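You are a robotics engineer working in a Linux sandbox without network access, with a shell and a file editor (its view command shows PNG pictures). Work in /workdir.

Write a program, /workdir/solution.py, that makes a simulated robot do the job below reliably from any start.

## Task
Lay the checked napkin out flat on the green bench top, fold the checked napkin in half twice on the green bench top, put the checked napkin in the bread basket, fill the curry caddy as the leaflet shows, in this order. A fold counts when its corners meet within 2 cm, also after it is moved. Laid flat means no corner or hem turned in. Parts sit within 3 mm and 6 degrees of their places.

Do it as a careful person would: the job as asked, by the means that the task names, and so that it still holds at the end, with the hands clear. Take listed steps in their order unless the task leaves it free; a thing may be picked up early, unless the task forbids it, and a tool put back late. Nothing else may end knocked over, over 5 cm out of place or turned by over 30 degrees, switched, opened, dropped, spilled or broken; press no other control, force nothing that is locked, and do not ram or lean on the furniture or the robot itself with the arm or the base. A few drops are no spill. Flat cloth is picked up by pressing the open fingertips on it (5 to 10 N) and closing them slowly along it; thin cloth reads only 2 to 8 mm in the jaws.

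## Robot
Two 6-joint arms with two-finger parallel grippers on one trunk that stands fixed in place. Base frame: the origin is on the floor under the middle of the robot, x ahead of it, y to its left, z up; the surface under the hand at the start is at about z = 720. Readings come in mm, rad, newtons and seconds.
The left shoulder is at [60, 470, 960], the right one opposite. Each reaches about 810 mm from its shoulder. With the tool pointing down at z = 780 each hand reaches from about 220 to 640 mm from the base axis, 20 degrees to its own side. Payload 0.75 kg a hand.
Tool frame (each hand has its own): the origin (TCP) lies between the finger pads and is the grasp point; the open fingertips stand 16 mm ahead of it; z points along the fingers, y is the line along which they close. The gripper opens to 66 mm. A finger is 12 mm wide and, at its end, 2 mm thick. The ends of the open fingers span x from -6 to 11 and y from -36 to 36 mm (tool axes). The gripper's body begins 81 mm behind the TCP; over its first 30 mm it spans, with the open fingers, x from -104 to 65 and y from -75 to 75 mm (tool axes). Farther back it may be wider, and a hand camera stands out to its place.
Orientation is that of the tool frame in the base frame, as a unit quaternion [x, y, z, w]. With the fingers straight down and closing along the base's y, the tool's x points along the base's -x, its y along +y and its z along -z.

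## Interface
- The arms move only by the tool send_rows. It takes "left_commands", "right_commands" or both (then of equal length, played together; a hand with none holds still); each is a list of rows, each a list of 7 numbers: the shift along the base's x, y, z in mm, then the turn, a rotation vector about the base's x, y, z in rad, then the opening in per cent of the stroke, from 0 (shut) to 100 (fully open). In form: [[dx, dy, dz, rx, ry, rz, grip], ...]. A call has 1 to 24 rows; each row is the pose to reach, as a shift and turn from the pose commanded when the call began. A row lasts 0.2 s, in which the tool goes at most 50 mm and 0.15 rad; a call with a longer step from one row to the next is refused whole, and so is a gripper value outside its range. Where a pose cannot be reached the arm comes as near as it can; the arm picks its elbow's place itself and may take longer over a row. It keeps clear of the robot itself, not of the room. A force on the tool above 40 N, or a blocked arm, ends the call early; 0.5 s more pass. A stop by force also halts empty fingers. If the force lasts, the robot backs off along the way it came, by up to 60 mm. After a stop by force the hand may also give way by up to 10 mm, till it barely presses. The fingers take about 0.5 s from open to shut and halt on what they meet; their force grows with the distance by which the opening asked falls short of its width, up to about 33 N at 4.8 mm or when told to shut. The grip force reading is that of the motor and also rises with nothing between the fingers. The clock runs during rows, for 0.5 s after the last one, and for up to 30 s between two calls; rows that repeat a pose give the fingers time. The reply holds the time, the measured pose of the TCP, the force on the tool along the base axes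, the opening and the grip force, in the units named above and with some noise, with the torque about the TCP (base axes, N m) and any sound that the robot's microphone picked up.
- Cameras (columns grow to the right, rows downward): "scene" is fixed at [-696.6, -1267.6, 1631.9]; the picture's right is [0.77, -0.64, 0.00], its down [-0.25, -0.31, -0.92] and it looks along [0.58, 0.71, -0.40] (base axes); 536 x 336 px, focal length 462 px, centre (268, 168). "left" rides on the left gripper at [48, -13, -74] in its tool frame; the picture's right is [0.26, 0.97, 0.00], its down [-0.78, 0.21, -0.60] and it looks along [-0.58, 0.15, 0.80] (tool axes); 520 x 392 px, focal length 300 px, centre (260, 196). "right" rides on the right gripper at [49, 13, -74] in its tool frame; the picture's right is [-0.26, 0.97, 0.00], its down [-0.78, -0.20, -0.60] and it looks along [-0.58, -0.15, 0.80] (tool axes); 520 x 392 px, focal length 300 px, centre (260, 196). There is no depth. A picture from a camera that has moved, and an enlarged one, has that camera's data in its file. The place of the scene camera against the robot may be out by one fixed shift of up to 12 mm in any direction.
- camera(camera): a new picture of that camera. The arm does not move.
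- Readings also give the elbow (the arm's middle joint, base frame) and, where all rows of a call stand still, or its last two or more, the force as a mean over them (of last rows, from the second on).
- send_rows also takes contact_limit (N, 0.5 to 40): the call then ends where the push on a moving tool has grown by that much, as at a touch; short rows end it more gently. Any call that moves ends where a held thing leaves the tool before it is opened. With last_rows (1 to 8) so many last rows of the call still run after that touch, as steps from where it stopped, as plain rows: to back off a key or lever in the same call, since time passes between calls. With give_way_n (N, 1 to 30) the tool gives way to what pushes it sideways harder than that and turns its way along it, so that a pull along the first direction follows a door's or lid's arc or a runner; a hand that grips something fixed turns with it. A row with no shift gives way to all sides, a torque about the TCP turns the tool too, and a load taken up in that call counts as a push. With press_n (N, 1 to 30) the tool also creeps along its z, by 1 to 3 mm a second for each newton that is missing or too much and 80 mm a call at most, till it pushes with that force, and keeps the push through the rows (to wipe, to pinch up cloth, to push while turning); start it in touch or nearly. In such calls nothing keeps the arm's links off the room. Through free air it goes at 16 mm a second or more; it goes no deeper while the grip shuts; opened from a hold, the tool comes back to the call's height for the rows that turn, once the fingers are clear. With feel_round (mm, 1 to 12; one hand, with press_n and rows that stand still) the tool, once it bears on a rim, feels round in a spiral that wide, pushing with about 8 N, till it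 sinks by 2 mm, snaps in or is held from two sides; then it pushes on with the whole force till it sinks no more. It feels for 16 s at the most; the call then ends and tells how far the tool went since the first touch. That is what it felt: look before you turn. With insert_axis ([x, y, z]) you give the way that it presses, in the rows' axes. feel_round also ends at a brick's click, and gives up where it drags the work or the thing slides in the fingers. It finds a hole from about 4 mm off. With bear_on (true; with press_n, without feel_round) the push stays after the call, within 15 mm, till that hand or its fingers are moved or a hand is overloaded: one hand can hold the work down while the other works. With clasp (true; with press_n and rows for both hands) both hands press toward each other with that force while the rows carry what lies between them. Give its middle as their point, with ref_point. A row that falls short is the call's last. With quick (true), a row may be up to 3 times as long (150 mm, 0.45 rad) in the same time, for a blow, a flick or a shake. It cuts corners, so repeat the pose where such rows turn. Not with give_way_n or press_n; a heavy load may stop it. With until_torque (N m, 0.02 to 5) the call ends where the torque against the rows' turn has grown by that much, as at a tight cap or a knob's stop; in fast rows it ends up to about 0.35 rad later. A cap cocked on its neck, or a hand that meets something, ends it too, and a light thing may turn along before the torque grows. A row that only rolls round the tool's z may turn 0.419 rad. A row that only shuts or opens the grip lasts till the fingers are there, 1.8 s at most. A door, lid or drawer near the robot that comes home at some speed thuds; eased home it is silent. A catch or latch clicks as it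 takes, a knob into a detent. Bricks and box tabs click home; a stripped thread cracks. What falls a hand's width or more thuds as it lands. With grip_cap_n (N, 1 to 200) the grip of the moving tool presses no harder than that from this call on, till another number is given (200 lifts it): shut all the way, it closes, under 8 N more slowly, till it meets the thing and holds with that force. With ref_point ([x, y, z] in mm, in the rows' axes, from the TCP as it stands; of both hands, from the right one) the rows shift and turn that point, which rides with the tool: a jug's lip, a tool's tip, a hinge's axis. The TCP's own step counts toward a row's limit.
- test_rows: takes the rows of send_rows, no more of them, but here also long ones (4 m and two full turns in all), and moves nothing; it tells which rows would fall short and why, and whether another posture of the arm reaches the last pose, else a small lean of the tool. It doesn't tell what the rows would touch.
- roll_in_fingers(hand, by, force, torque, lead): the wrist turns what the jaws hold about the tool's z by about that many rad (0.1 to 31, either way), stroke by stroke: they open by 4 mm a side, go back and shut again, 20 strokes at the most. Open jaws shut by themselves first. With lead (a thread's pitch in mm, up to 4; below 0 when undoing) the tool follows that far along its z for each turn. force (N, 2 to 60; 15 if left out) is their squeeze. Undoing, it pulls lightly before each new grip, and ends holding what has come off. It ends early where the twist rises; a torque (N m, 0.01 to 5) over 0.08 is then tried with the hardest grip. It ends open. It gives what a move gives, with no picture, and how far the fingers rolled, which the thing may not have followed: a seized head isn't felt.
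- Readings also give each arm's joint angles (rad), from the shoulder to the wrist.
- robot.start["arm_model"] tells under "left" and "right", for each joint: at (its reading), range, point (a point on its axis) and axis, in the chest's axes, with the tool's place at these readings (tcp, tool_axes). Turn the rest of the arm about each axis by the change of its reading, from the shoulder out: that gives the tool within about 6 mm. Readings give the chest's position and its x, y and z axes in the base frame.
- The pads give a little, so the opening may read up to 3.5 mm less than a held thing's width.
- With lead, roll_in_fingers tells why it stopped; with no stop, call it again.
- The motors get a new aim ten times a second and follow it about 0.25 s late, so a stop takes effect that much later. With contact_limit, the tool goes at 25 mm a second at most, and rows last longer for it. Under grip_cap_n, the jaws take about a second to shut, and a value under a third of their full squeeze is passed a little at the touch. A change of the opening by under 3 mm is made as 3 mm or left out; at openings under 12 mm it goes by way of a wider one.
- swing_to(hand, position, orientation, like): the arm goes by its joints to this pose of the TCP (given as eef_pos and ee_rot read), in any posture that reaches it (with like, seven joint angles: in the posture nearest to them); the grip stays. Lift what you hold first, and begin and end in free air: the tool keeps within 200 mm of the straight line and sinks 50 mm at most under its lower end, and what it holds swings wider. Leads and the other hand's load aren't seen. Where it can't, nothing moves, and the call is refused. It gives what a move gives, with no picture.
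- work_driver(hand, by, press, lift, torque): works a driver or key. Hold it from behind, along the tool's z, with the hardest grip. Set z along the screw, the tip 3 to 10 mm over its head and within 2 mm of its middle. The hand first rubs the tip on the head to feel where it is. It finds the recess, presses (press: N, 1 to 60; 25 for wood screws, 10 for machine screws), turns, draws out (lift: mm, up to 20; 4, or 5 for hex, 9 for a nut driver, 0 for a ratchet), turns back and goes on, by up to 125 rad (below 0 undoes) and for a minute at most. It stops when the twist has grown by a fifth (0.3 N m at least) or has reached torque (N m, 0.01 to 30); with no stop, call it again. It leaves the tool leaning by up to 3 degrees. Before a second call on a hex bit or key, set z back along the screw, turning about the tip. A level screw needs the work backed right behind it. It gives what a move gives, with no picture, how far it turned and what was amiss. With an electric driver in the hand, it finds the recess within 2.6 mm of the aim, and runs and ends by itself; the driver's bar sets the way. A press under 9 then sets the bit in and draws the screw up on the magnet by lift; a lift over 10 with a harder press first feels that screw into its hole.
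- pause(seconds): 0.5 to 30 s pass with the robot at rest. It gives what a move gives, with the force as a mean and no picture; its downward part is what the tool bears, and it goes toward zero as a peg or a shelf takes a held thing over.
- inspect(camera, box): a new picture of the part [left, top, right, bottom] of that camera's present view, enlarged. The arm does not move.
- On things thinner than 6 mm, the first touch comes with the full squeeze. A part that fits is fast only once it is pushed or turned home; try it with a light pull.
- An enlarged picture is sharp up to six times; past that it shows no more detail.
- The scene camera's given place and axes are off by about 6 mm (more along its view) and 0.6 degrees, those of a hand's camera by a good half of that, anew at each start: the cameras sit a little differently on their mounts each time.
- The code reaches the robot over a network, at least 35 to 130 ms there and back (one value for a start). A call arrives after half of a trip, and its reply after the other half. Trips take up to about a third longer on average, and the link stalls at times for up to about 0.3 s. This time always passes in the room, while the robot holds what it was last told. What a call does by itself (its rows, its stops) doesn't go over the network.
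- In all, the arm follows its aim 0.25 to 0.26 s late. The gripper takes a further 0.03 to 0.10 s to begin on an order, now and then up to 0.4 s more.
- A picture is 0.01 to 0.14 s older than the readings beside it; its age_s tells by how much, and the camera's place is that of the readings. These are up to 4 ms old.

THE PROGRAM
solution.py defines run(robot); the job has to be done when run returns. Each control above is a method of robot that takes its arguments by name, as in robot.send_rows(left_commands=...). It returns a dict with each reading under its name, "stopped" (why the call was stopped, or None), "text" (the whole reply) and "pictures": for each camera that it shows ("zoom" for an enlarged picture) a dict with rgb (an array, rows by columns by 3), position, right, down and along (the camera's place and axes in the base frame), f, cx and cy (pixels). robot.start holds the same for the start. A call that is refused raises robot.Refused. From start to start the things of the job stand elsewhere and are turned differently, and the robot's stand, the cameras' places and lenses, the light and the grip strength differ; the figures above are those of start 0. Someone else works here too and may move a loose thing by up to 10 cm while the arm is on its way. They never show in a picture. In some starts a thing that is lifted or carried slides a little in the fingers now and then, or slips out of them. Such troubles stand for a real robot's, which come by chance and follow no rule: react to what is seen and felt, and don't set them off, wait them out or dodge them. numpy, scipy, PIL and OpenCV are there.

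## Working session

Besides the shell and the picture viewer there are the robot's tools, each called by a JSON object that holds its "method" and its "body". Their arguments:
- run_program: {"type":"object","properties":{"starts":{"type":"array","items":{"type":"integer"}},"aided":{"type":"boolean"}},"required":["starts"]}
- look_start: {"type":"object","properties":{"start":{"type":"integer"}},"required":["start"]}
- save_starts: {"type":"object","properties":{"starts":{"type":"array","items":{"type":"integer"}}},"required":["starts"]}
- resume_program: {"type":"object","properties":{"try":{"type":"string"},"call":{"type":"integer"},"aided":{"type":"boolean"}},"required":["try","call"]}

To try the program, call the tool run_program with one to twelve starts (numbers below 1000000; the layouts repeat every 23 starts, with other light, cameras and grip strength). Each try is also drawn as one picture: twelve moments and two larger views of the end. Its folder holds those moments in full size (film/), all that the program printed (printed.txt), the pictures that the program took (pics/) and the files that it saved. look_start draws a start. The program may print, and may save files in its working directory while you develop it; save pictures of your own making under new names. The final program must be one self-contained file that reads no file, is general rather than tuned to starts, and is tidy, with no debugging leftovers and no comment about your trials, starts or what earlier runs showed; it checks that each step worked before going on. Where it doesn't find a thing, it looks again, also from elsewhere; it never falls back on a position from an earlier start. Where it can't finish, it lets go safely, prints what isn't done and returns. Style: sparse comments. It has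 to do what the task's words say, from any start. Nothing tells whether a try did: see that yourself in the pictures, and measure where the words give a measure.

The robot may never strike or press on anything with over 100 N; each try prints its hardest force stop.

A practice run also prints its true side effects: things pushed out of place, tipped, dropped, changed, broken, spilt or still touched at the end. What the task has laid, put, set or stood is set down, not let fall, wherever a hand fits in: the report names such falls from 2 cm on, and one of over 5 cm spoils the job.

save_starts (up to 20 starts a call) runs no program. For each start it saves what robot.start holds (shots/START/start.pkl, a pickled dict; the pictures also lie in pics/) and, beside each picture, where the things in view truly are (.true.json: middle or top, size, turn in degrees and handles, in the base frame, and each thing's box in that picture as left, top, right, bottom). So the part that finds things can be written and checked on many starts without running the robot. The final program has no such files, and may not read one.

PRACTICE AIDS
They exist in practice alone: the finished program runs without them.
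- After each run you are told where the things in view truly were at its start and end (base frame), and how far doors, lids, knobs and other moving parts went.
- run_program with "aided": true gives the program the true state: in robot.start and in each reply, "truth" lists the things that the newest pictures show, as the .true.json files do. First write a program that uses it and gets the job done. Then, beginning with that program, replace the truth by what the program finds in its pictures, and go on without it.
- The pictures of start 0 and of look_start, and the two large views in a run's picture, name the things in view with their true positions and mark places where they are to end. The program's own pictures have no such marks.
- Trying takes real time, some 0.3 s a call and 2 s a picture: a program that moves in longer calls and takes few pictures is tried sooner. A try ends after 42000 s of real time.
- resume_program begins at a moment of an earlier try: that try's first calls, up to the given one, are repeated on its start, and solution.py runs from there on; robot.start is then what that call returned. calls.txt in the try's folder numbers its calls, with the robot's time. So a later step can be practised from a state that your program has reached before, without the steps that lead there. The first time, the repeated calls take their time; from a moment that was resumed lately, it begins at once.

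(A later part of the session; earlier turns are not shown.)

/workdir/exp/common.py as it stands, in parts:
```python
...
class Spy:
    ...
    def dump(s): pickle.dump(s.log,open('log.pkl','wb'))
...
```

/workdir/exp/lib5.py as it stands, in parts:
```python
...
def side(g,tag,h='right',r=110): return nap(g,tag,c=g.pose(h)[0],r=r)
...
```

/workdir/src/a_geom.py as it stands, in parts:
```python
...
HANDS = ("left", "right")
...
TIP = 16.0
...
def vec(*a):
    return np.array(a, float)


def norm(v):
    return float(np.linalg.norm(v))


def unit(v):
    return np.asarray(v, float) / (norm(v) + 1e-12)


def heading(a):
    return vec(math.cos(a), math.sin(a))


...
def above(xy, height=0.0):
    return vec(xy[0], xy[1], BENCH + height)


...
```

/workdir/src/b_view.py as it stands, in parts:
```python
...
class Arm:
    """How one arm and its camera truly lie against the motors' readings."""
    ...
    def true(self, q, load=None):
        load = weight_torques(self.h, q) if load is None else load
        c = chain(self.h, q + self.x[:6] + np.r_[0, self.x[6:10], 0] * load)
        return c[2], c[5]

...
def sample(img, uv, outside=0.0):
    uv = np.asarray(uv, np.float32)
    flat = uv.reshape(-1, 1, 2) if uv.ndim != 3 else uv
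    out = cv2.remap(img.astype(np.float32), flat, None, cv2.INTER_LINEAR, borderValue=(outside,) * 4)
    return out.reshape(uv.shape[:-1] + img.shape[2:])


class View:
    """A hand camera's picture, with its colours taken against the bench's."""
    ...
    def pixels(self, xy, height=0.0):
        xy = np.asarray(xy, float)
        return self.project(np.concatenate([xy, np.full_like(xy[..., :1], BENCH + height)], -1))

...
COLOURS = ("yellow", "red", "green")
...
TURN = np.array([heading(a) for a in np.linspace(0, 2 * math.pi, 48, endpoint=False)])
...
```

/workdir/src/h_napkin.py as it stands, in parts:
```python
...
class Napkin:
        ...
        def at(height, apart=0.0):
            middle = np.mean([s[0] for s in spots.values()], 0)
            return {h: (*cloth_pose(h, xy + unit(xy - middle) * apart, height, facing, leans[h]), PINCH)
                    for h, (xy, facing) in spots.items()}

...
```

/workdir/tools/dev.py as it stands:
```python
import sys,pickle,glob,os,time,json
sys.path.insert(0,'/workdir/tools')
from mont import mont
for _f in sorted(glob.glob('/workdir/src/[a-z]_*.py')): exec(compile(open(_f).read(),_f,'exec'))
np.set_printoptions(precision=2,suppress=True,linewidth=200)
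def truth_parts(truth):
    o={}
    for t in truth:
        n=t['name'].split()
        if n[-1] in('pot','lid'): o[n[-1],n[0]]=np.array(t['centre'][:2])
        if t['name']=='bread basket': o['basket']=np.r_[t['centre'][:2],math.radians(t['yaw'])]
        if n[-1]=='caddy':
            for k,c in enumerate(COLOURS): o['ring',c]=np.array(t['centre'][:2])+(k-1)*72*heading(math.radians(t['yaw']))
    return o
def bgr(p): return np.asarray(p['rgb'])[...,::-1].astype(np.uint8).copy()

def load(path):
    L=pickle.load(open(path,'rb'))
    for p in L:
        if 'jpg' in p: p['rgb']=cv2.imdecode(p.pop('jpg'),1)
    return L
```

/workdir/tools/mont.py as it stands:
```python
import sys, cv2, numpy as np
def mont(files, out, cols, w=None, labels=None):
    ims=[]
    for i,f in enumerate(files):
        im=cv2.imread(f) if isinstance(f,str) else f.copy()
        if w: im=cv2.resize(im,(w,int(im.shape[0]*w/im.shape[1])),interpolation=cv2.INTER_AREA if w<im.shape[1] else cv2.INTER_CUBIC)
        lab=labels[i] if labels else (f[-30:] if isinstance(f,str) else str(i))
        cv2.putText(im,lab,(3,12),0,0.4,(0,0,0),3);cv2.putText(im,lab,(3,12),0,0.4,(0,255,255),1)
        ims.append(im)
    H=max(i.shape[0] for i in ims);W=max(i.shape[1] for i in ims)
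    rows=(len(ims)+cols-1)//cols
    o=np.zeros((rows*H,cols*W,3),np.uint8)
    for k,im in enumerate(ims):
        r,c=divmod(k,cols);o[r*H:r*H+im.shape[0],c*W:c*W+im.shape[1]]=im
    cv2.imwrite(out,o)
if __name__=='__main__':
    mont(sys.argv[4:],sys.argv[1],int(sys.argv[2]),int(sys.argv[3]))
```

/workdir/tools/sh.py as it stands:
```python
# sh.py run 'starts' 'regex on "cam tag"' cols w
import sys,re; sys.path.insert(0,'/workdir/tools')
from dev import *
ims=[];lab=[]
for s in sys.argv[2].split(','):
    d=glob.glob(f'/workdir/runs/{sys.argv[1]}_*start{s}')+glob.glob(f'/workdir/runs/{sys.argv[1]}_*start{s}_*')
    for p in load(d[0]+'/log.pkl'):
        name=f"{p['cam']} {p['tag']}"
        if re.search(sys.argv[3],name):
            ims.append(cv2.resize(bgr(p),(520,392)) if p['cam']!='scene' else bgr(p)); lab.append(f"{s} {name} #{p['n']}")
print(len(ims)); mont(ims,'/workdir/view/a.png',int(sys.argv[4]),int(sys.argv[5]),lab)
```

```bash
cd /workdir; grep -h END runs/018_*/log.txt; for s in 1 7 10; do echo == $s; grep -E "TRUE|^    (hover|down)|seat|FAILED|!" runs/018_start$s/log.txt | grep -v "put #" | cut -c1-250 | sed -n 1,44p | sed -e 's/^ *//' ; done
```

```text
END t=366 real 1875
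END t=314 real 1566
END t=401 real 2329
END t=603 real 3098
END t=457 real 2620
END t=717 real 4132
== 1
TRUE hover ('pot', 'yellow') off [4.  0.7] tool [-4.   0.8] z 56.0 want tip z 34.0
hover l [525.2 453.7  52.3] F[-4.  -0.1 -0.4] o46.6
! call 39 t=59.1 seat.put ['the left tool went since the first touch: [-9.9, -2.2, -7.5]']
TRUE down ('pot', 'yellow') off [-2.  -0.3] tool [ 2.  -0.3] z 38.0 want tip z 34.0
down l [519.2 451.7  34. ] F[-1.   0.   6.9] o46.6
seat #21-43 t=62 ((pot yellow)) -> None
TRUE hover ('pot', 'red') off [0. 0.] tool [0. 0.] z 53.0 want tip z 35.5
hover l [533.4 382.   51.5] F[ 4.3 -0.4 -2.4] o46.9
! call 62 t=86.2 seat.put ['the left tool went since the first touch: [-2.2, 0.6, -11.2]', 'stopped in row 2 (left hand): it sank and bears again, or is held from two sides; the commanded pose is now the measured one']
TRUE down ('pot', 'red') off [1. 1.] tool [0.  1.4] z 33.0 want tip z 35.5
down l [533.8 382.4  31.3] F[-2.2  0.1  6.3] o46.9
seat #43-66 t=89 ((pot red)) -> None
TRUE hover ('pot', 'green') off [ 1.  -0.7] tool [-1.2  0.1] z 51.0 want tip z 30.2
hover l [543.6 310.5  47.1] F[-5.2  2.   0.2] o46.6
! call 84 t=112.2 seat.put ['the left tool went since the first touch: [-7.2, 2.1, -9.7]', 'stopped in row 2 (left hand): it sank and bears again, or is held from two sides; the commanded pose is now the measured one']
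TRUE down ('pot', 'green') off [-2.   0.3] tool [ 1.7 -1.1] z 35.0 want tip z 30.2
down l [540.6 311.9  31.3] F[-1.6  1.1  6.2] o46.6
seat #66-88 t=115 ((pot green)) -> None
TRUE hover ('lid', 'yellow') off [-1. -1.] tool [ 0.5 -1.3] z 75.0 want tip z 65.1
hover l [523.4 451.1  74. ] F[-1.1  0.1 -1.6] o14.1
! call 107 t=150.3 seat.put ['the left tool went since the first touch: [-4.9, -1.8, -2.0]']
TRUE down ('lid', 'yellow') off [ 2. -3.] tool [-3.  -1.9] z 64.0 want tip z 65.1
down l [526.  448.7  63.3] F[-1.8  1.   7.6] o13.9
! call 119 t=159.5 seat.pick ['stopped in row 3 (left hand): the held thing left the tool; the commanded pose is now the measured one']
seat #88-167 t=206 ((lid yellow)) -> EXC
FAILED the yellow lid could not be lifted
TRUE hover ('lid', 'red') off [-2. -1.] tool [ 1.5 -1.7] z 75.0 want tip z 65.5
hover l [533.2 381.   74.3] F[ 0.2 -0.1 -1.5] o14.1
! call 186 t=242.3 seat.put ['the left tool went since the first touch: [-4.1, -0.8, -2.6]']
TRUE down ('lid', 'red') off [ 2. -1.] tool [-2.2 -0.2] z 63.0 want tip z 65.5
down l [535.8 379.7  61.7] F[-1.4  0.1  7.5] o13.9
TRUE hover ('lid', 'red') off [-1.  2.] tool [1.7 1.5] z 75.0 want tip z 65.5
hover l [535.4 381.3  74.4] F[-1.4  0.2  0.7] o14.1
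TRUE down ('lid', 'red') off [1. 2.] tool [-0.2  2.2] z 64.0 want tip z 65.5
down l [537.9 381.   63.6] F[-2.7  0.1  2.2] o14.1
seat #168-211 t=263 ((lid red)) -> None
TRUE hover ('lid', 'green') off [1. 1.] tool [-0.6  1.3] z 75.0 want tip z 64.4
hover l [546.7 309.1  73.5] F[-0.4 -0.1 -0.7] o14.1
TRUE down ('lid', 'green') off [4. 0.] tool [-3.8  1.2] z 66.0 want tip z 64.4
down l [550.1 308.5  64. ] F[0.2 0.2 1. ] o14.1
seat #211-295 t=360 ((lid green)) -> EXC
FAILED the green lid could not be lifted
== 7
! call 29 t=33.9 seat.pick ['stopped in row 4 (left hand): the held thing left the tool; the commanded pose is now the measured one']
TRUE hover ('pot', 'yellow') off [ 2.  -0.6] tool [-2.   0.5] z 53.0 want tip z 32.9
hover l [560.1 194.6  49.6] F[ 1.4  0.4 -0.1] o46.6
! call 47 t=60.2 seat.put ['the left tool went since the first touch: [-5.1, 1.2, -8.6]', 'stopped in row 2 (left hand): it sank and bears again, or is held from two sides; the commanded pose is now the measured one']
TRUE down ('pot', 'yellow') off [-3.   0.4] tool [ 2.9 -1.1] z 36.0 want tip z 32.9
down l [555.1 194.5  32. ] F[-2.2  2.2  6.3] o46.6
seat #21-51 t=63 ((pot yellow)) -> None
TRUE hover ('pot', 'red') off [3. 1.] tool [-0.8  3.1] z 50.0 want tip z 30.0
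hover l [578.2 262.8  47.8] F[-4.5  2.7  0.6] o46.9
! call 71 t=91.1 seat.put ['the left tool went since the first touch: [-7.0, 0.4, -11.4]', 'stopped in row 2 (left hand): it sank and bears again, or is held from two sides; the commanded pose is now the measured one']
TRUE down ('pot', 'red') off [-1.  0.] tool [ 0.5 -0.8] z 34.0 want tip z 30.0
down l [575.4 260.7  31. ] F[-1.3  0.9  6.2] o46.6
seat #51-75 t=94 ((pot red)) -> None
TRUE hover ('pot', 'green') off [0.  3.6] tool [3.5 0.5] z 50.0 want tip z 32.9
hover l [589.9 336.7  47.6] F[ 3.5 -0.5 -2.8] o46.8
! call 94 t=122.5 seat.put ['the left tool went since the first touch: [-7.3, -2.1, -11.2]', 'stopped in row 2 (left hand): it sank and bears again, or is held from two sides; the commanded pose is now the measured one']
TRUE down ('pot', 'green') off [ 0.3 -0.7] tool [-0.7  0.2] z 34.0 want tip z 32.9
down l [587.7 334.1  31.2] F[-0.9 -0.4  6.4] o46.6
! call 110 t=136.0 seat.pick ['stopped in row 4 (left hand): the held thing left the tool; the commanded pose is now the measured one']
TRUE hover ('pot', 'green') off [ 1.3 -0.7] tool [-1.  1.] z 48.0 want tip z 29.6
hover l [588.1 334.4  45.8] F[-1.5  0.4 -1.6] o46.8
! call 131 t=169.7 seat.put ['the left tool went since the first touch: [-6.5, 2.3, -4.8]']
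TRUE down ('pot', 'green') off [ 0.3 -0.7] tool [-0.7  0. ] z 40.0 want tip z 29.6
down l [588.2 335.6  37.4] F[-1.   1.3  7. ] o46.6
TRUE hover ('pot', 'green') off [ 5.3 -5.7] tool [-7.1  3.2] z 44.0 want tip z 28.6
hover l [588.8 333.3  43.8] F[ 5.6 -2.1  0.1] o46.8
! call 157 t=208.4 seat.put ['the left tool went since the first touch: [-4.4, 2.7, -2.8]']
TRUE down ('pot', 'green') off [ 0.3 -3.7] tool [-3.5 -1.1] z 43.0 want tip z 28.6
down l [585.3 336.5  41.4] F[-0.3  2.2  6.7] o46.6
TRUE hover ('pot', 'green') off [ 4.3 -8.7] tool [-9.6  1.3] z 47.0 want tip z 31.3
hover l [588.5 331.6  47.8] F[ 2.7 -1.1 -1.8] o46.6
! call 183 t=246.4 seat.put ['the left tool went since the first touch: [-5.5, -2.0, -0.6]']
TRUE down ('pot', 'green') off [ 0.3 -9.7] tool [-9.1 -3.3] z 46.0 want tip z 31.3
down l [584.4 329.6  46.9] F[-1.   1.8  6.8] o46.4
seat #75-187 t=249 ((pot green)) -> EXC
FAILED the green pot does not sit in its place
TRUE hover ('lid', 'yellow') off [1. 0.] tool [-0.8  0.6] z 74.0 want tip z 63.3
hover l [561.3 189.5  71.8] F[-7.3  3.8 -0.9] o13.9
TRUE down ('lid', 'yellow') off [ 4. -2.] tool [-4.3  1.1] z 65.0 want tip z 63.3
down l [564.9 187.5  62.3] F[-3.5  2.1  2.5] o13.9
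seat #188-210 t=270 ((lid yellow)) -> None
TRUE hover ('lid', 'red') off [-2.  2.] tool [2.8 0. ] z 70.0 want tip z 58.1
hover l [571.4 261.4  68.2] F[ 4.4 -2.   0.8] o13.9
TRUE down ('lid', 'red') off [1. 0.] tool [-0.7  0.7] z 61.0 want tip z 58.1
== 10
TRUE hover ('pot', 'yellow') off [-0.5 -1. ] tool [ 0.4 -1. ] z 54.0 want tip z 36.3
hover l [499.9 401.3  52.7] F[-1.4 -0.4 -1.6] o46.9
! call 48 t=65.5 seat.put ['the left tool went since the first touch: [-7.8, 0.9, -5.6]', 'stopped in row 2 (left hand): it sank and bears again, or is held from two sides; the commanded pose is now the measured one']
TRUE down ('pot', 'yellow') off [-1.5  0. ] tool [ 1.5 -0.1] z 40.0 want tip z 36.3
down l [497.6 401.9  37.2] F[-0.9  1.1  7. ] o46.9
seat #21-52 t=68 ((pot yellow)) -> None
TRUE hover ('pot', 'red') off [-1.  0.] tool [ 0.6 -0.8] z 54.0 want tip z 35.8
hover l [499.9 329.   51.4] F[-2.5  1.7  1.2] o46.9
TRUE down ('pot', 'red') off [ 0. -1.] tool [-0.8 -0.6] z 39.0 want tip z 35.8
down l [500.5 329.   36.6] F[-3.   0.8  0.4] o46.9
seat #52-74 t=90 ((pot red)) -> None
TRUE hover ('pot', 'green') off [ 1.5 -1. ] tool [-1.8  0.5] z 50.0 want tip z 31.0
hover l [499.6 256.8  46.2] F[ 3.4 -1.4 -3. ] o46.8
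! call 93 t=126.1 seat.put ['the left tool went since the first touch: [-6.4, 3.6, -8.2]', 'stopped in row 2 (left hand): it sank and bears again, or is held from two sides; the commanded pose is now the measured one']
TRUE down ('pot', 'green') off [-2.7  1. ] tool [ 2.6 -1.4] z 37.0 want tip z 31.0
down l [498.3 258.   32.5] F[-0.9  1.8  6.8] o46.8
TRUE hover ('pot', 'green') off [ 3.5 -1. ] tool [-3.1  2. ] z 49.0 want tip z 29.5
hover l [501.5 255.9  46.1] F[ 3.2 -1.1 -1.5] o46.6
! call 116 t=157.9 seat.put ['the left tool went since the first touch: [-8.4, 2.7, -9.5]', 'stopped in row 2 (left hand): it sank and bears again, or is held from two sides; the commanded pose is now the measured one']
TRUE down ('pot', 'green') off [-1.5  1. ] tool [ 1.7 -0.5] z 36.0 want tip z 29.5
down l [496.6 258.2  32.1] F[-0.4  0.5  6.7] o46.6
seat #74-120 t=161 ((pot green)) -> None
TRUE hover ('lid', 'yellow') off [1. 0.] tool [-0.8  0.5] z 78.0 want tip z 66.0
hover l [503.4 400.5  76.3] F[ 0.1  0.5 -0.6] o13.9
TRUE down ('lid', 'yellow') off [5. 0.] tool [-4.2  2.6] z 70.0 want tip z 66.0
down l [508.2 400.1  67.8] F[-0.8  0.1  0.4] o13.9
seat #120-179 t=227 ((lid yellow)) -> EXC
FAILED the yellow lid was not found
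TRUE hover ('lid', 'red') off [-1.  0.] tool [ 0.9 -0.5] z 74.0 want tip z 66.5
hover l [501.  326.9  74.2] F[ 0.7 -0.8 -3. ] o14.1
! call 198 t=262.6 seat.put ['the left tool went since the first touch: [-3.3, -0.7, -2.3]']
TRUE down ('lid', 'red') off [ 3. -1.] tool [-3.1  0.5] z 64.0 want tip z 66.5
down l [505.2 324.9  62.3] F[-1.6  1.   7.5] o13.9
seat #180-202 t=265 ((lid red)) -> None
TRUE hover ('lid', 'green') off [2. 2.] tool [-0.4  2.8] z 75.0 want tip z 64.6
hover l [501.5 257.3  72.9] F[ 3.4 -3.  -2.1] o14.1
TRUE down ('lid', 'green') off [4. 1.] tool [-2.6  3.2] z 66.0 want tip z 64.6
down l [504.3 257.1  64.3] F[ 0.9 -0.6  0.2] o13.9
seat #202-242 t=309 ((lid green)) -> EXC
FAILED the green lid was not found
```

```bash
cd /workdir
python3 tools/sh.py 018 '1,10' 'left hover' 5 380
```

```text
14
```

View /workdir/view/a.png

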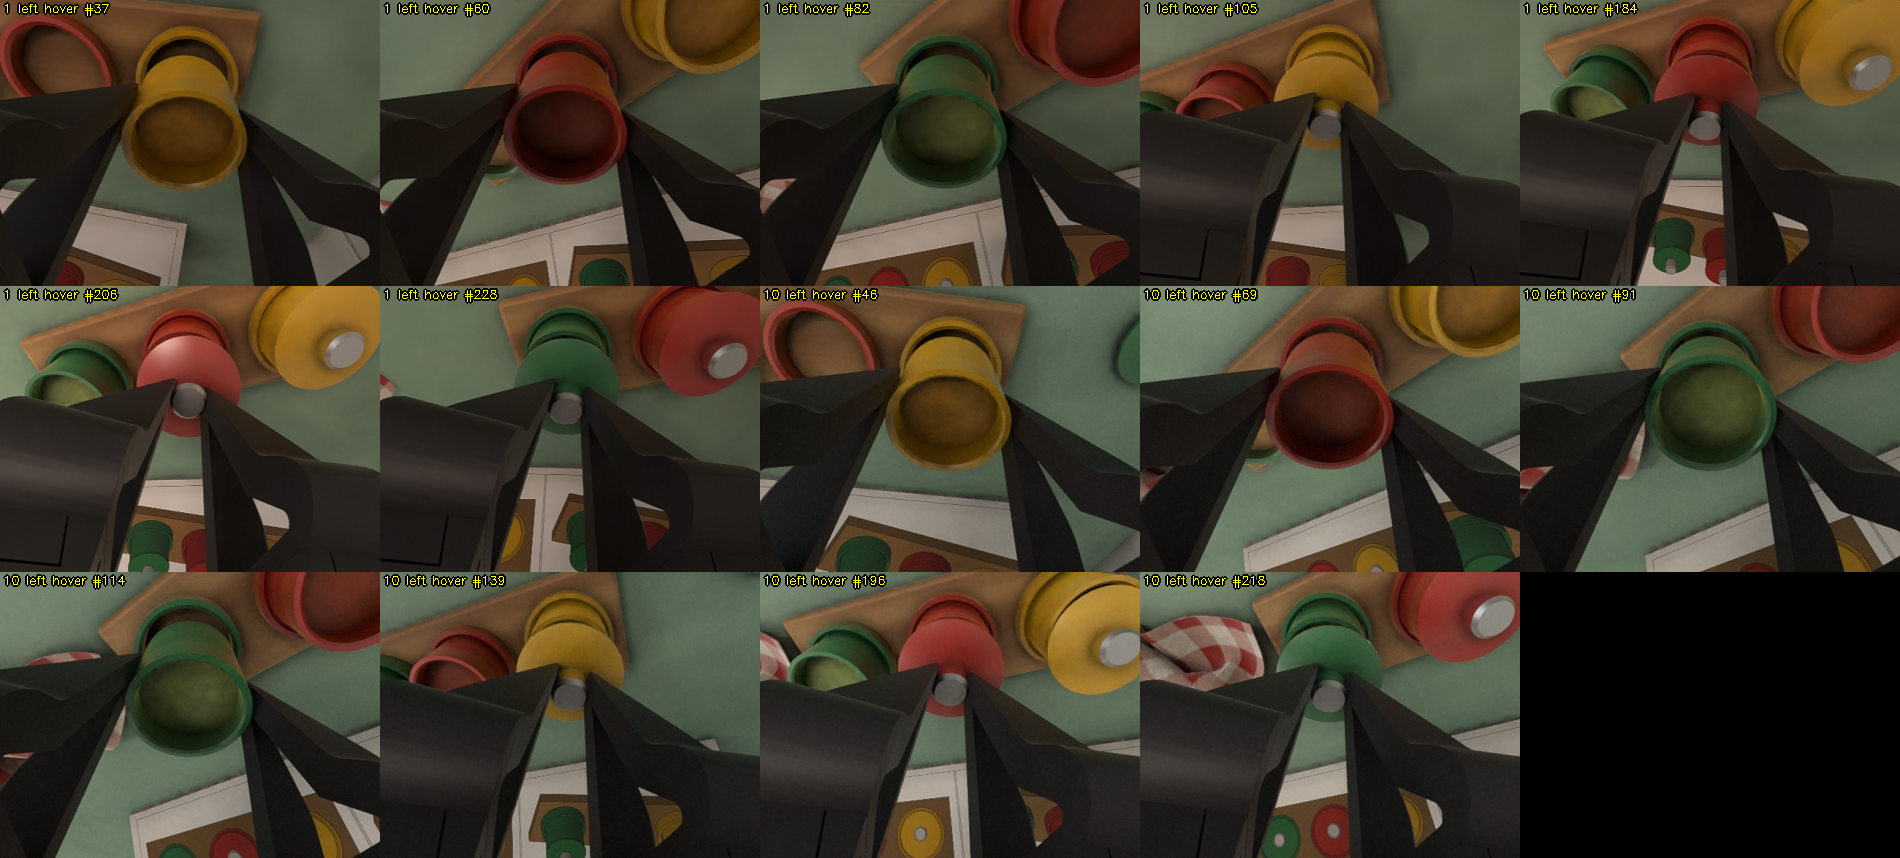

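```bash
cd /workdir && grep -vE "TRUE|^    (hover|down)|touch|put end" runs/018_start1/log.txt | sed -n '/lid yellow/,$p' | cut -c1-150 | sed -n 7,50p
```

```text
      vs truth [-2.4 -2.3 -4.9]
   in_hand #99-99 t=126 ((lid yellow) [ 0.6 -0.   4.7] _) -> [ 0.7 -0.7  3.8]
   spot #99-99 t=126 ((pot yellow) [522.4 451.8 774. ] _) -> [523.6 451.8 777.3]
      vs truth [-2.4 -1.2 24.3]
  put #97-110 t=153 ((lid yellow) (0 [ 0.6 -0.   4.7]) [522.4 451.8 778. ] ((pot yellow) [522.4 451.8 774. ])) -> [523.6 451.8 781.3]
  spot #110-111 t=153 ((lid yellow) [523.6 451.8 781.3]) -> [518.1 452.2 783.7]
      vs truth [-6.9 -1.8  3.7]
   spot #112-113 t=154 ((lid yellow) [518.1 452.2 783.7]) -> [519.7 452.4 782.9]
      vs truth [-5.3 -1.6  2.9]
   spot #114-115 t=155 ((lid yellow) [519.7 452.4 782.9]) -> [519.8 452.2 780.9]
      vs truth [-5.2 -1.8  0.9]
   ! call 119 t=159.5 seat.pick ['stopped in row 3 (left hand): the held thing left the tool; the commanded pose is now the measured one']
   spot #120-121 t=161 ((lid yellow) [519.8 452.2 728.5]) -> None
   search #121-127 t=167 ((lid yellow)) -> None
   spot #128-129 t=169 ((lid yellow) [524.8 457.5 728.5]) -> None
   search #129-135 t=175 ((lid yellow)) -> None
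   spot #136-137 t=177 ((lid yellow) [523.8 457.9 728.5]) -> None
   search #137-143 t=183 ((lid yellow)) -> None
   spot #144-145 t=185 ((lid yellow) [524.  458.5 728.5]) -> None
   search #145-151 t=190 ((lid yellow)) -> None
   spot #152-153 t=192 ((lid yellow) [524.5 458.3 728.5]) -> None
   search #153-159 t=198 ((lid yellow)) -> None
   spot #160-161 t=200 ((lid yellow) [524.4 457.7 728.5]) -> None
   search #161-167 t=206 ((lid yellow)) -> None
  pick #111-167 t=206 ((lid yellow) 63.69) -> EXC
 seat #88-167 t=206 ((lid yellow)) -> EXC
FAILED the yellow lid could not be lifted
   spot #169-170 t=210 ((lid red) [277.7 494.6 728.5]) -> [278.2 494.5 728.8]
      vs truth [-1.8 -1.5 -3.2]
   spot #171-172 t=212 ((lid red) [278.2 494.5 728.8]) -> [277.4 494.4 727.5]
      vs truth [-2.6 -1.6 -4.5]
  pick #168-176 t=216 ((lid red) None) -> (0.12 [ 1.9 -0.   4.9])
    spot #178-178 t=218 ((lid red) [565.3 371.1 841.4] _) -> [565.7 370.3 840.8]
      vs truth [-2.3 -1.7 -6.2]
   in_hand #178-178 t=218 ((lid red) [ 1.9 -0.   4.9] _) -> [ 1.3 -0.6  5.5]
   spot #178-178 t=218 ((pot red) [533.  381.9 774. ] _) -> [533.7 381.4 775.9]
      vs truth [-2.3 -1.6 22.9]
  put #176-189 t=245 ((lid red) (0.12 [ 1.9 -0.   4.9]) [533.  381.9 778. ] ((pot red) [533.  381.9 774. ])) -> [533.7 381.4 779.9]
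  spot #189-190 t=245 ((lid red) [533.7 381.4 779.9]) -> [535.8 377.5 780.4]
      vs truth [-1.2 -2.5 -2.6]
   spot #191-192 t=247 ((lid red) [535.8 377.5 780.4]) -> [535.2 379.  783. ]
      vs truth [-1.8 -1.  -0. ]
   spot #193-194 t=248 ((lid red) [535.2 379.  783. ]) -> [536.8 377.3 778.7]
      vs truth [-0.2 -2.7 -4.3]
```

```bash
cd /workdir && cat > tools/caddy.py <<'E'
import sys; sys.path.insert(0,'/workdir/tools')
from dev import *
def run_views(run,s):
    d=glob.glob(f'/workdir/runs/{run}_*start{s}')[0]; S=pickle.load(open(d+'/state.pkl','rb')); arms={h:Arm(h) for h in HANDS}
    for h in HANDS: arms[h].x=S['x'][h]
    L=load(d+'/log.pkl'); tint=None; T={}; out=[]
    for p in L:
        T.update({t['name']:t for t in p['truth'] or []})
        if p['cam']!='left': continue
        v=View(arms['left'],p,tint); tint=v.tint; v.n=p['n']; v.tag=p['tag']; v.raw=p['rgb']; v.T={}
        for n,t in T.items():
            w=n.split()
            if w[-1] in('pot','lid'): v.T[w[-1],w[0]]=np.array(t['centre'])-vec(0,0,720)
            if w[-1]=='caddy':
                for k,c in enumerate(COLOURS): v.T['ring',c]=np.r_[np.array(t['centre'][:2])+(k-1)*72*heading(math.radians(t['yaw'])),24]
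        out.append(v)
    return out
E
python3 - <<'E'
import sys; sys.path.insert(0,'/workdir/tools')
from caddy import *
V=run_views('018',1); W=run_views('018',10)
ims=[];lab=[]
for vs,ns in ((V,(37,82,105,111,43)),(W,(218,142,143,202))):
  for v in vs:
    if v.n in ns:
        ims.append(cv2.resize(v.raw[0:230,150:380,::-1],None,fx=2.5,fy=2.5,interpolation=cv2.INTER_CUBIC)); lab.append(f'{v.n} {v.tag}')
mont(ims,'/workdir/view/a.png',4,480,lab); print(lab)
E
```

```text
['37 hover', '43 seat.spot', '82 hover', '105 hover', '111 seat.spot', '202 seat.spot', '218 hover']
```

View /workdir/view/a.png

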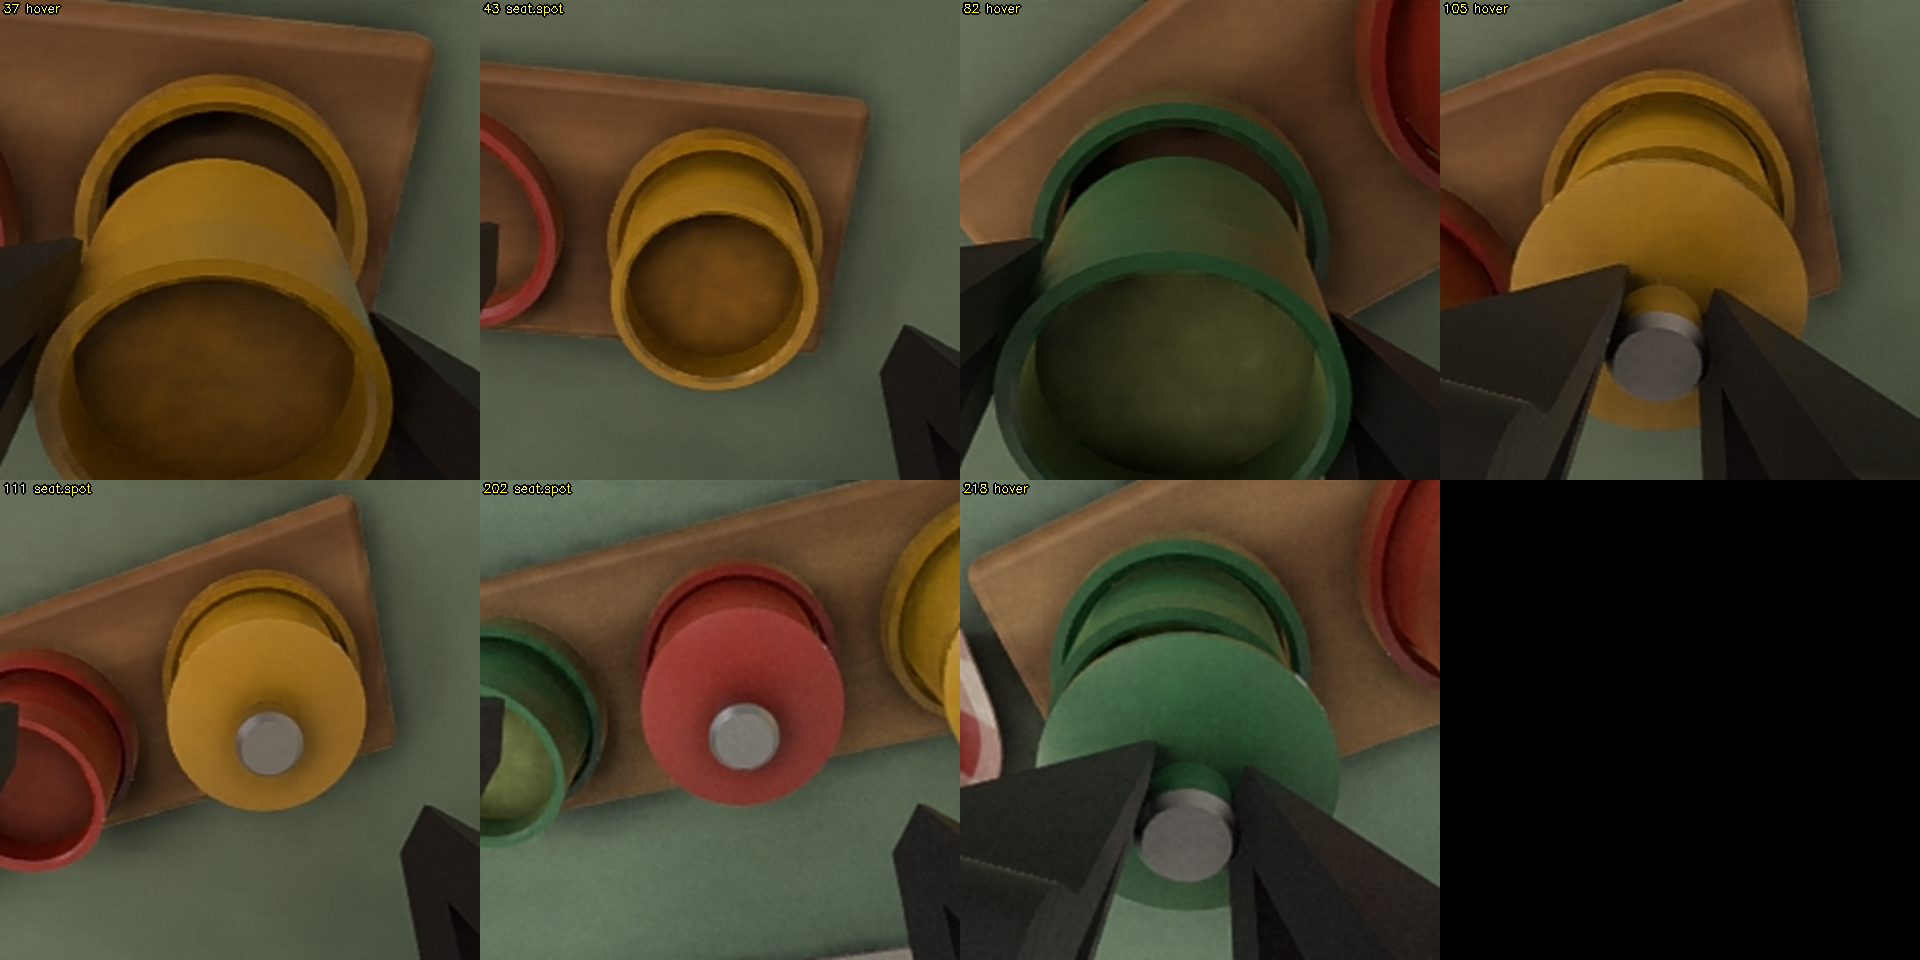

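```bash
cd /workdir && cat > /tmp/e1.py <<'E'
import sys; sys.path.insert(0,'/workdir/tools')
from caddy import *
def fit_edge(view, xy, radius, height, reach, arc=-1.0, sizes=(1.0,)):
    """The middle of a level circle that shows as a step in colour; arc limits it to the camera's side."""
    turns = TURN[TURN @ unit(view.p[:2] - xy) >= arc]
    log = np.log(view.rgb + 8)
    half = max(0.35, 1.1 * norm(above(xy, height) - view.p) / view.f)
    for step, span in ((0.5, reach), (0.15, 0.6)):
        steps = np.arange(-span, span + 0.01, step)
        grid = np.array([(xy[0] + i, xy[1] + j, k) for i in steps for j in steps for k in sizes])
        uv = [view.pixels(grid[:, None, :2] + turns * (radius * grid[:, 2, None, None] + d), height) for d in (-half, half)]
        free = (sample(view.free, uv[0]) > 0.99) & (sample(view.free, uv[1]) > 0.99)
        score = (np.sqrt(np.minimum(np.linalg.norm(sample(log, uv[0]) - sample(log, uv[1]), axis=2), 0.6)) * free).sum(1) / (free.sum(1) + 3)
        best = grid[score.argmax()]
        xy, sizes = best[:2], best[2] + vec(-0.005, 0, 0.005) * (len(sizes) > 1)
        sizes = np.unique(sizes)
    return xy, best[2], score.max()
if __name__=='__main__':
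  S=np.arange(0.92,1.081,0.015)
  for s in (1,2,7,10,4,9):
    V=run_views('018',s); pickle.dump([v for v in V if v.tag in('hover','seat.spot')],open(f'/tmp/v{s}.pkl','wb')) if 0 else None
    lid0=[v for v in V if v.tag=='pick.spot']
    log=open(f'/workdir/runs/018_start{s}/log.txt').read().split('\n')
    import re
    for l in log:
        m=re.match(r'  spot #\d+-(\d+) t=\d+ \(\(lid (\w+)\) \[([^\]]*)\]',l)
        if not m: continue
        v=[v for v in V if v.n==int(m[1])][0]; c=m[2]; g=np.array(m[3].split(),float)
        if ('lid',c) not in v.T: continue
        t=v.T['lid',c]-v.T['pot',c]
        d=fit_edge(v,g[:2],25,56.5,7,sizes=S); k=fit_edge(v,d[0],6.9,72,4,sizes=np.arange(.85,1.16,.03)); r=fit_edge(v,g[:2],25,24,4,0.25)
        R=v.arm.true(v.q)[1][:2,:2]
        print(s,v.n,c,'true',t[:2]@R,v.T['lid',c][2],'disc-ring',(d[0]-r[0])@R,'%.3f %.2f'%d[1:],'knob-disc',(k[0]-d[0])@R,'%.2f %.2f'%k[1:],'ring %.2f'%r[2])
E
python3 /tmp/e1.py
```

```text
1 111 yellow true [0.41 0.91] 60.0 disc-ring [ 0.86 -0.17] 1.000 0.69 knob-disc [ 1.11 -0.34] 1.16 0.71 ring 0.67
1 190 red true [-1.65 -1.5 ] 63.0 disc-ring [-4.27 -3.15] 1.075 0.55 knob-disc [3.67 2.15] 1.16 0.69 ring 0.67
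1 211 red true [0.37 0.93] 60.0 disc-ring [-1.16  1.  ] 0.990 0.66 knob-disc [ 0.6  -0.24] 1.16 0.73 ring 0.67
1 233 green true [0.31 0.95] 60.0 disc-ring [-1.09  1.03] 0.985 0.59 knob-disc [ 0.43 -0.3 ] 1.15 0.72 ring 0.67
2 177 yellow true [0. 0.] 60.0 disc-ring [-1.78  0.99] 0.995 0.73 knob-disc [ 1.2  -0.36] 1.12 0.72 ring 0.67
2 199 red true [-31.44  60.46] 15.0 disc-ring [-5.9  -2.43] 0.920 0.51 knob-disc [-3.84  2.02] 1.12 0.16 ring 0.51
2 246 red true [-29.58  -6.39] 65.0 disc-ring [-12.32   6.68] 1.005 0.48 knob-disc [-3.95 -0.82] 1.16 0.73 ring 0.37
2 270 red true [-28.26 -10.31] 65.0 disc-ring [-12.39   3.71] 1.020 0.49 knob-disc [-3.69 -2.15] 1.15 0.73 ring 0.38
2 296 red true [-28.25 -20.64] 64.0 disc-ring [-10.31  -2.59] 1.055 0.48 knob-disc [-4.17 -5.  ] 1.15 0.67 ring 0.39
2 319 green true [-19.17 -10.31] 66.0 disc-ring [-1.11 -0.53] 1.035 0.58 knob-disc [ 0.17 -0.34] 1.16 0.73 ring 0.48
7 210 yellow true [0.65 0.76] 60.0 disc-ring [-0.93  0.92] 0.985 0.71 knob-disc [ 0.59 -0.31] 1.12 0.70 ring 0.67
7 231 red true [-0.7  -0.71] 60.0 disc-ring [-2.25  1.04] 0.985 0.69 knob-disc [ 0.71 -0.7 ] 1.15 0.73 ring 0.67
7 253 red true [-2.12 -0.71] 63.0 disc-ring [-3.89 -0.85] 1.030 0.66 knob-disc [3.18 0.35] 1.16 0.73 ring 0.68
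7 276 red true [-2.12  0.7 ] 63.0 disc-ring [-6.54  1.37] 1.040 0.63 knob-disc [ 3.64 -0.81] 1.16 0.72 ring 0.67
7 300 red true [-2.13  2.11] 63.0 disc-ring [-4.61  3.37] 1.035 0.66 knob-disc [ 2.98 -1.75] 1.12 0.71 ring 0.67
7 323 green true [12.01 17.26] 66.0 disc-ring [-0.    0.82] 1.075 0.49 knob-disc [ 0.34 -3.98] 1.15 0.41 ring 0.48
7 348 green true [-0.8  0.6] 60.0 disc-ring [-2.05 -1.34] 0.990 0.61 knob-disc [ 1.01 -0.31] 1.15 0.72 ring 0.63
7 372 green true [0. 0.] 60.0 disc-ring [-1.11  1.02] 0.990 0.59 knob-disc [ 1.1 -0.2] 1.15 0.73 ring 0.67
10 144 yellow true [-2.86  2.97] 64.0 disc-ring [-4.91  3.66] 1.040 0.68 knob-disc [ 3.21 -2.42] 1.06 0.70 ring 0.67
10 202 red true [-0.4   1.36] 60.0 disc-ring [0.32 0.17] 0.995 0.64 knob-disc [ 0.87 -0.81] 1.16 0.73 ring 0.68
10 223 green true [-1.  2.] 63.0 disc-ring [-6.35  3.7 ] 1.030 0.56 knob-disc [ 2.47 -2.29] 1.10 0.70 ring 0.67
4 309 yellow true [80.06 23.48] 28.0 disc-ring [11.19  0.67] 0.970 0.71 knob-disc [ 1.08 -1.16] 0.91 0.71 ring 0.66
4 342 yellow true [82.24 21.07] 27.0 disc-ring [8.73 0.01] 0.915 0.51 knob-disc [4.91 0.33] 1.12 0.42 ring 0.65
4 387 red true [-1.25 20.2 ] 66.0 disc-ring [1.25 3.51] 1.035 0.67 knob-disc [-0.01 -0.34] 1.16 0.73 ring 0.52
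4 410 green true [0. 0.] 60.0 disc-ring [-2.31 -0.44] 0.995 0.60 knob-disc [ 1.   -0.18] 1.16 0.72 ring 0.67
9 263 yellow true [0.41 0.91] 60.0 disc-ring [-1.62  3.32] 0.990 0.70 knob-disc [ 0.97 -0.28] 1.15 0.70 ring 0.57
9 286 yellow true [-21.51   1.16] 66.0 disc-ring [ 7.29 -2.22] 0.915 0.55 knob-disc [-5.1  -1.49] 0.91 0.36 ring 0.67
9 382 red true [-23.49 -12.96] 66.0 disc-ring [-11.4   -6.42] 1.065 0.52 knob-disc [-3.21 -1.67] 1.15 0.73 ring 0.45
9 404 red true [-14.42   0.4 ] 66.0 disc-ring [-2.18  6.44] 1.030 0.70 knob-disc [ 0.37 -0.08] 1.16 0.73 ring 0.49
9 426 red true [-111.49    1.17] 13.0 disc-ring [7.47 1.42] 1.035 0.42 knob-disc [ 0.16 -4.39] 0.99 0.45 ring 0.43
9 470 green true [ -3.38 -21.67] 66.0 disc-ring [ 0.97 -2.43] 1.020 0.60 knob-disc [-0.04 -0.33] 1.16 0.73 ring 0.45
9 495 green true [ -5.27 -16.92] 66.0 disc-ring [ 2.48 -2.86] 1.025 0.59 knob-disc [ 0.37 -0.61] 1.16 0.73 ring 0.46
```

```bash
cd /workdir && cat > /tmp/e2.py <<'E'
import sys,re; sys.path.insert(0,'/tmp')
from e1 import *
rows=[]
for s in (1,2,7,10,4,9):
    V=run_views('018',s); log=open(f'/workdir/runs/018_start{s}/log.txt').read().split('\n'); seen=set()
    H=[v for v in V if v.tag=='hover']; k=0; off=tgt=None
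    for l in log:
        m=re.match(r'\s+in_hand .*-> \[([^\]]*)\]',l)
        if m: off=np.array(m[1].split(),float); tgt=None; continue
        m=re.match(r'   spot #(\d+)-\1 t=\d+ \(\((ring|pot) (\w+)\).*-> \[([^\]]*)\]',l)
        if m: tgt=np.array(m[4].split(),float)
        m=re.match(r"\s+TRUE hover \('(\w+)', '(\w+)'\)",l)
        if m:
            v=H[k]; k+=1; key=m[1],m[2]
            if key in seen or tgt is None: continue
            seen.add(key); p,r=v.arm.true(v.q); tip=p+TIP*r[:,2]; R=r[:2,:2]; at=tip+r@off
            under=('ring',key[1]) if key[0]=='pot' else ('pot',key[1])
            true=(v.T[key]-v.T[under])[:2]@R; est=(at-tgt)[:2]@R
            ring=fit_edge(v,tgt[:2],25,24,4,0.2)
            if key[0]=='pot': b=fit_edge(v,at[:2],24,at[2]-720-42,3.5,0.3)
            else: b=fit_edge(v,at[:2],25,at[2]-720,3,-1)
            print(s,key,'true',true,'read',est,'rest',true-est,'| close',(b[0]-ring[0])@R-true,'ring',(ring[0]-tgt[:2])@R,'part',(b[0]-at[:2])@R,'%.2f %.2f'%(ring[2],b[2]))
            rows.append((key[0]=='pot',*true,*est,*(true-est),*((b[0]-ring[0])@R-true)))
A=np.array(rows,float)
for k in (1,0): print(A[A[:,0]==k,1:].mean(0),A[A[:,0]==k,1:].std(0))
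E
python3 /tmp/e2.py; grep -h "left the tool\|passed its limit" runs/018_*/log.txt | cut -c1-130
```

```text
1 ('pot', 'yellow') true [-3.99  0.84] read [-2.48  1.12] rest [-1.51 -0.28] | close [-0.76 -1.64] ring [0.9  1.47] part [-1.37 -0.45] 0.67 0.66
1 ('pot', 'red') true [0. 0.] read [ 0.75 -0.14] rest [-0.75  0.14] | close [-1.47  2.1 ] ring [ 0.81 -1.52] part [-1.41  0.71] 0.63 0.67
1 ('pot', 'green') true [-1.2   0.11] read [0.22 0.05] rest [-1.42  0.06] | close [-0.96  0.48] ring [0.44 0.28] part [-1.94  0.82] 0.65 0.65
1 ('lid', 'yellow') true [ 0.49 -1.33] read [ 1.22 -1.48] rest [-0.73  0.15] | close [-2.34 -0.01] ring [ 2.69 -0.13] part [-0.38  0.01] 0.66 0.53
1 ('lid', 'red') true [ 1.48 -1.67] read [ 2.14 -1.31] rest [-0.66 -0.36] | close [-2.43  1.6 ] ring [ 2.63 -1.05] part [-0.46  0.18] 0.68 0.60
1 ('lid', 'green') true [-0.64  1.26] read [-0.56  0.71] rest [-0.08  0.55] | close [-2.76 -1.2 ] ring [2.27 0.52] part [-0.57 -0.13] 0.68 0.60
2 ('pot', 'yellow') true [-0.95 -0.37] read [-0.06  0.32] rest [-0.89 -0.7 ] | close [-0.94 -0.88] ring [1.39 1.02] part [-0.44 -0.56] 0.67 0.67
2 ('pot', 'red') true [-0.89 -1.1 ] read [-0.35  0.06] rest [-0.55 -1.15] | close [-0.25  0.57] ring [ 1.54 -0.35] part [ 0.75 -0.93] 0.63 0.67
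2 ('pot', 'green') true [-0.94 -0.83] read [-0.14  0.13] rest [-0.8  -0.96] | close [-0.38  0.66] ring [1.   0.09] part [-0.18 -0.22] 0.66 0.66
2 ('lid', 'yellow') true [0.99 0.12] read [0.05 1.1 ] rest [ 0.94 -0.98] | close [-2.36  0.62] ring [1.66 0.04] part [ 0.24 -0.32] 0.66 0.67
7 ('pot', 'yellow') true [-2.    0.45] read [-2.27  1.05] rest [ 0.27 -0.59] | close [-1.34  1.76] ring [ 0.83 -1.6 ] part [-0.24 -0.44] 0.65 0.67
7 ('pot', 'green') true [3.51 0.46] read [3.4  0.19] rest [0.11 0.27] | close [-2.02 -1.01] ring [2.06 0.76] part [0.15 0.02] 0.66 0.65
7 ('lid', 'yellow') true [-0.76  0.65] read [-1.21  0.97] rest [ 0.44 -0.32] | close [-2.82 -0.94] ring [3.14 0.62] part [ 0.76 -0.65] 0.66 0.57
7 ('lid', 'red') true [2.81 0.01] read [-1.61  1.02] rest [ 4.42 -1.  ] | close [-2.77 -0.37] ring [-0.6   0.53] part [ 1.06 -0.84] 0.63 0.64
7 ('lid', 'green') true [0.25 8.6 ] read [-2.17  0.76] rest [2.42 7.84] | close [-3.41 -2.94] ring [ 1.64 -5.2 ] part [ 0.65 -0.3 ] 0.57 0.53
10 ('pot', 'yellow') true [ 0.36 -1.02] read [ 0.32 -0.65] rest [ 0.04 -0.37] | close [-0.65  1.98] ring [ 0.69 -1.12] part [0.08 0.49] 0.67 0.67
10 ('pot', 'red') true [ 0.61 -0.79] read [ 0.56 -1.07] rest [0.05 0.27] | close [2.06 0.27] ring [-2.08 -0.33] part [0.03 0.21] 0.62 0.66
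10 ('pot', 'green') true [-1.77  0.46] read [-1.25  0.23] rest [-0.52  0.23] | close [ 5.05 -1.78] ring [-0.16  0.72] part [ 4.38 -0.82] 0.66 0.65
10 ('lid', 'yellow') true [-0.85  0.53] read [-0.87  1.14] rest [ 0.03 -0.61] | close [-1.07  0.55] ring [ 1.46 -0.21] part [ 0.42 -0.27] 0.67 0.56
10 ('lid', 'red') true [ 0.87 -0.49] read [ 0.74 -0.45] rest [ 0.13 -0.03] | close [-1.7  -0.42] ring [2.79 0.91] part [1.23 0.46] 0.68 0.62
10 ('lid', 'green') true [-0.38  2.8 ] read [-1.44  3.25] rest [ 1.06 -0.45] | close [-2.58 -0.4 ] ring [2.39 0.82] part [ 0.86 -0.03] 0.67 0.60
4 ('pot', 'yellow') true [-5.32  0.52] read [-3.48  0.88] rest [-1.84 -0.36] | close [-0.53  0.49] ring [ 0.73 -0.28] part [-1.64 -0.16] 0.67 0.67
4 ('pot', 'red') true [-4.29  1.28] read [-3.29  0.92] rest [-1.    0.35] | close [-1.22  1.45] ring [ 1.8 -1. ] part [-0.41  0.8 ] 0.61 0.62
4 ('pot', 'green') true [-3.08 -0.89] read [-2.15 -1.76] rest [-0.93  0.87] | close [5.51 0.41] ring [-4.68 -1.02] part [-0.1   0.26] 0.66 0.67
4 ('lid', 'yellow') true [83.41 19.7 ] read [ 0.21 -3.9 ] rest [83.2 23.6] | close [-80.8  -25.47] ring [-2.03  2.23] part [0.37 0.37] 0.61 0.66
4 ('lid', 'green') true [-1.    0.02] read [-0.05 -1.21] rest [-0.95  1.23] | close [0.84 0.17] ring [0.5  0.09] part [0.39 1.49] 0.67 0.58
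9 ('pot', 'yellow') true [-7.21  1.31] read [1.18 0.8 ] rest [-8.39  0.5 ] | close [10.12 -3.38] ring [1.54 0.94] part [ 3.27 -1.94] 0.66 0.67
9 ('pot', 'red') true [-2.78 -0.52] read [-0.15 -0.82] rest [-2.63  0.3 ] | close [5.61 0.51] ring [-5.12 -0.13] part [-2.14  0.68] 0.64 0.64
9 ('pot', 'green') true [ 1.59 -0.14] read [ 2.8  -0.54] rest [-1.21  0.4 ] | close [-0.2  -0.45] ring [0.79 0.63] part [-0.62  0.58] 0.68 0.67
9 ('lid', 'yellow') true [ 7.18 -1.17] read [-0.4   0.65] rest [ 7.59 -1.83] | close [-5.68 -2.  ] ring [-2.55  3.97] part [-0.65  0.14] 0.56 0.55
[-1.67 -0.01 -0.38  0.05 -1.29 -0.06  1.04  0.09] [2.56 0.76 1.88 0.78 1.92 0.54 3.33 1.42]
[ 7.22  2.23 -0.3   0.1   7.52  2.14 -8.45 -2.37] [22.09  5.64  1.16  1.69 21.97  6.6  20.93  6.76]
   ! call 119 t=159.5 seat.pick ['stopped in row 3 (left hand): the held thing left the tool; the commanded pose is now the measur
   ! call 78 t=108.0 seat.pick ['stopped in row 3 (left hand): the held thing left the tool; the commanded pose is now the measure
   ! call 29 t=33.9 seat.pick ['stopped in row 4 (left hand): the held thing left the tool; the commanded pose is now the measured
   ! call 110 t=136.0 seat.pick ['stopped in row 4 (left hand): the held thing left the tool; the commanded pose is now the measur
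   ! call 282 t=428.1 seat.put ['the left tool went since the first touch: [-6.9, -0.9, -4.4]', 'stopped in row 2 (left hand): the
   ! call 302 t=444.0 seat.pick ['stopped in row 1 (left hand): the force on the tool passed its limit at 52 N (the readings are f
   ! call 310 t=452.0 seat.pick ['stopped in row 1 (left hand): the force on the tool passed its limit at 47 N (the readings are f
   ! call 311 t=453.1 seat.pick ['stopped in row 2 (left hand): the force on the tool passed its limit at 60 N (the readings are f
   ! call 320 t=461.7 seat.pick ['stopped in row 1 (left hand): the force on the tool passed its limit at 49 N (the readings are f
   ! call 329 t=470.0 seat.pick ['stopped in row 1 (left hand): the force on the tool passed its limit at 46 N (the readings are f
```

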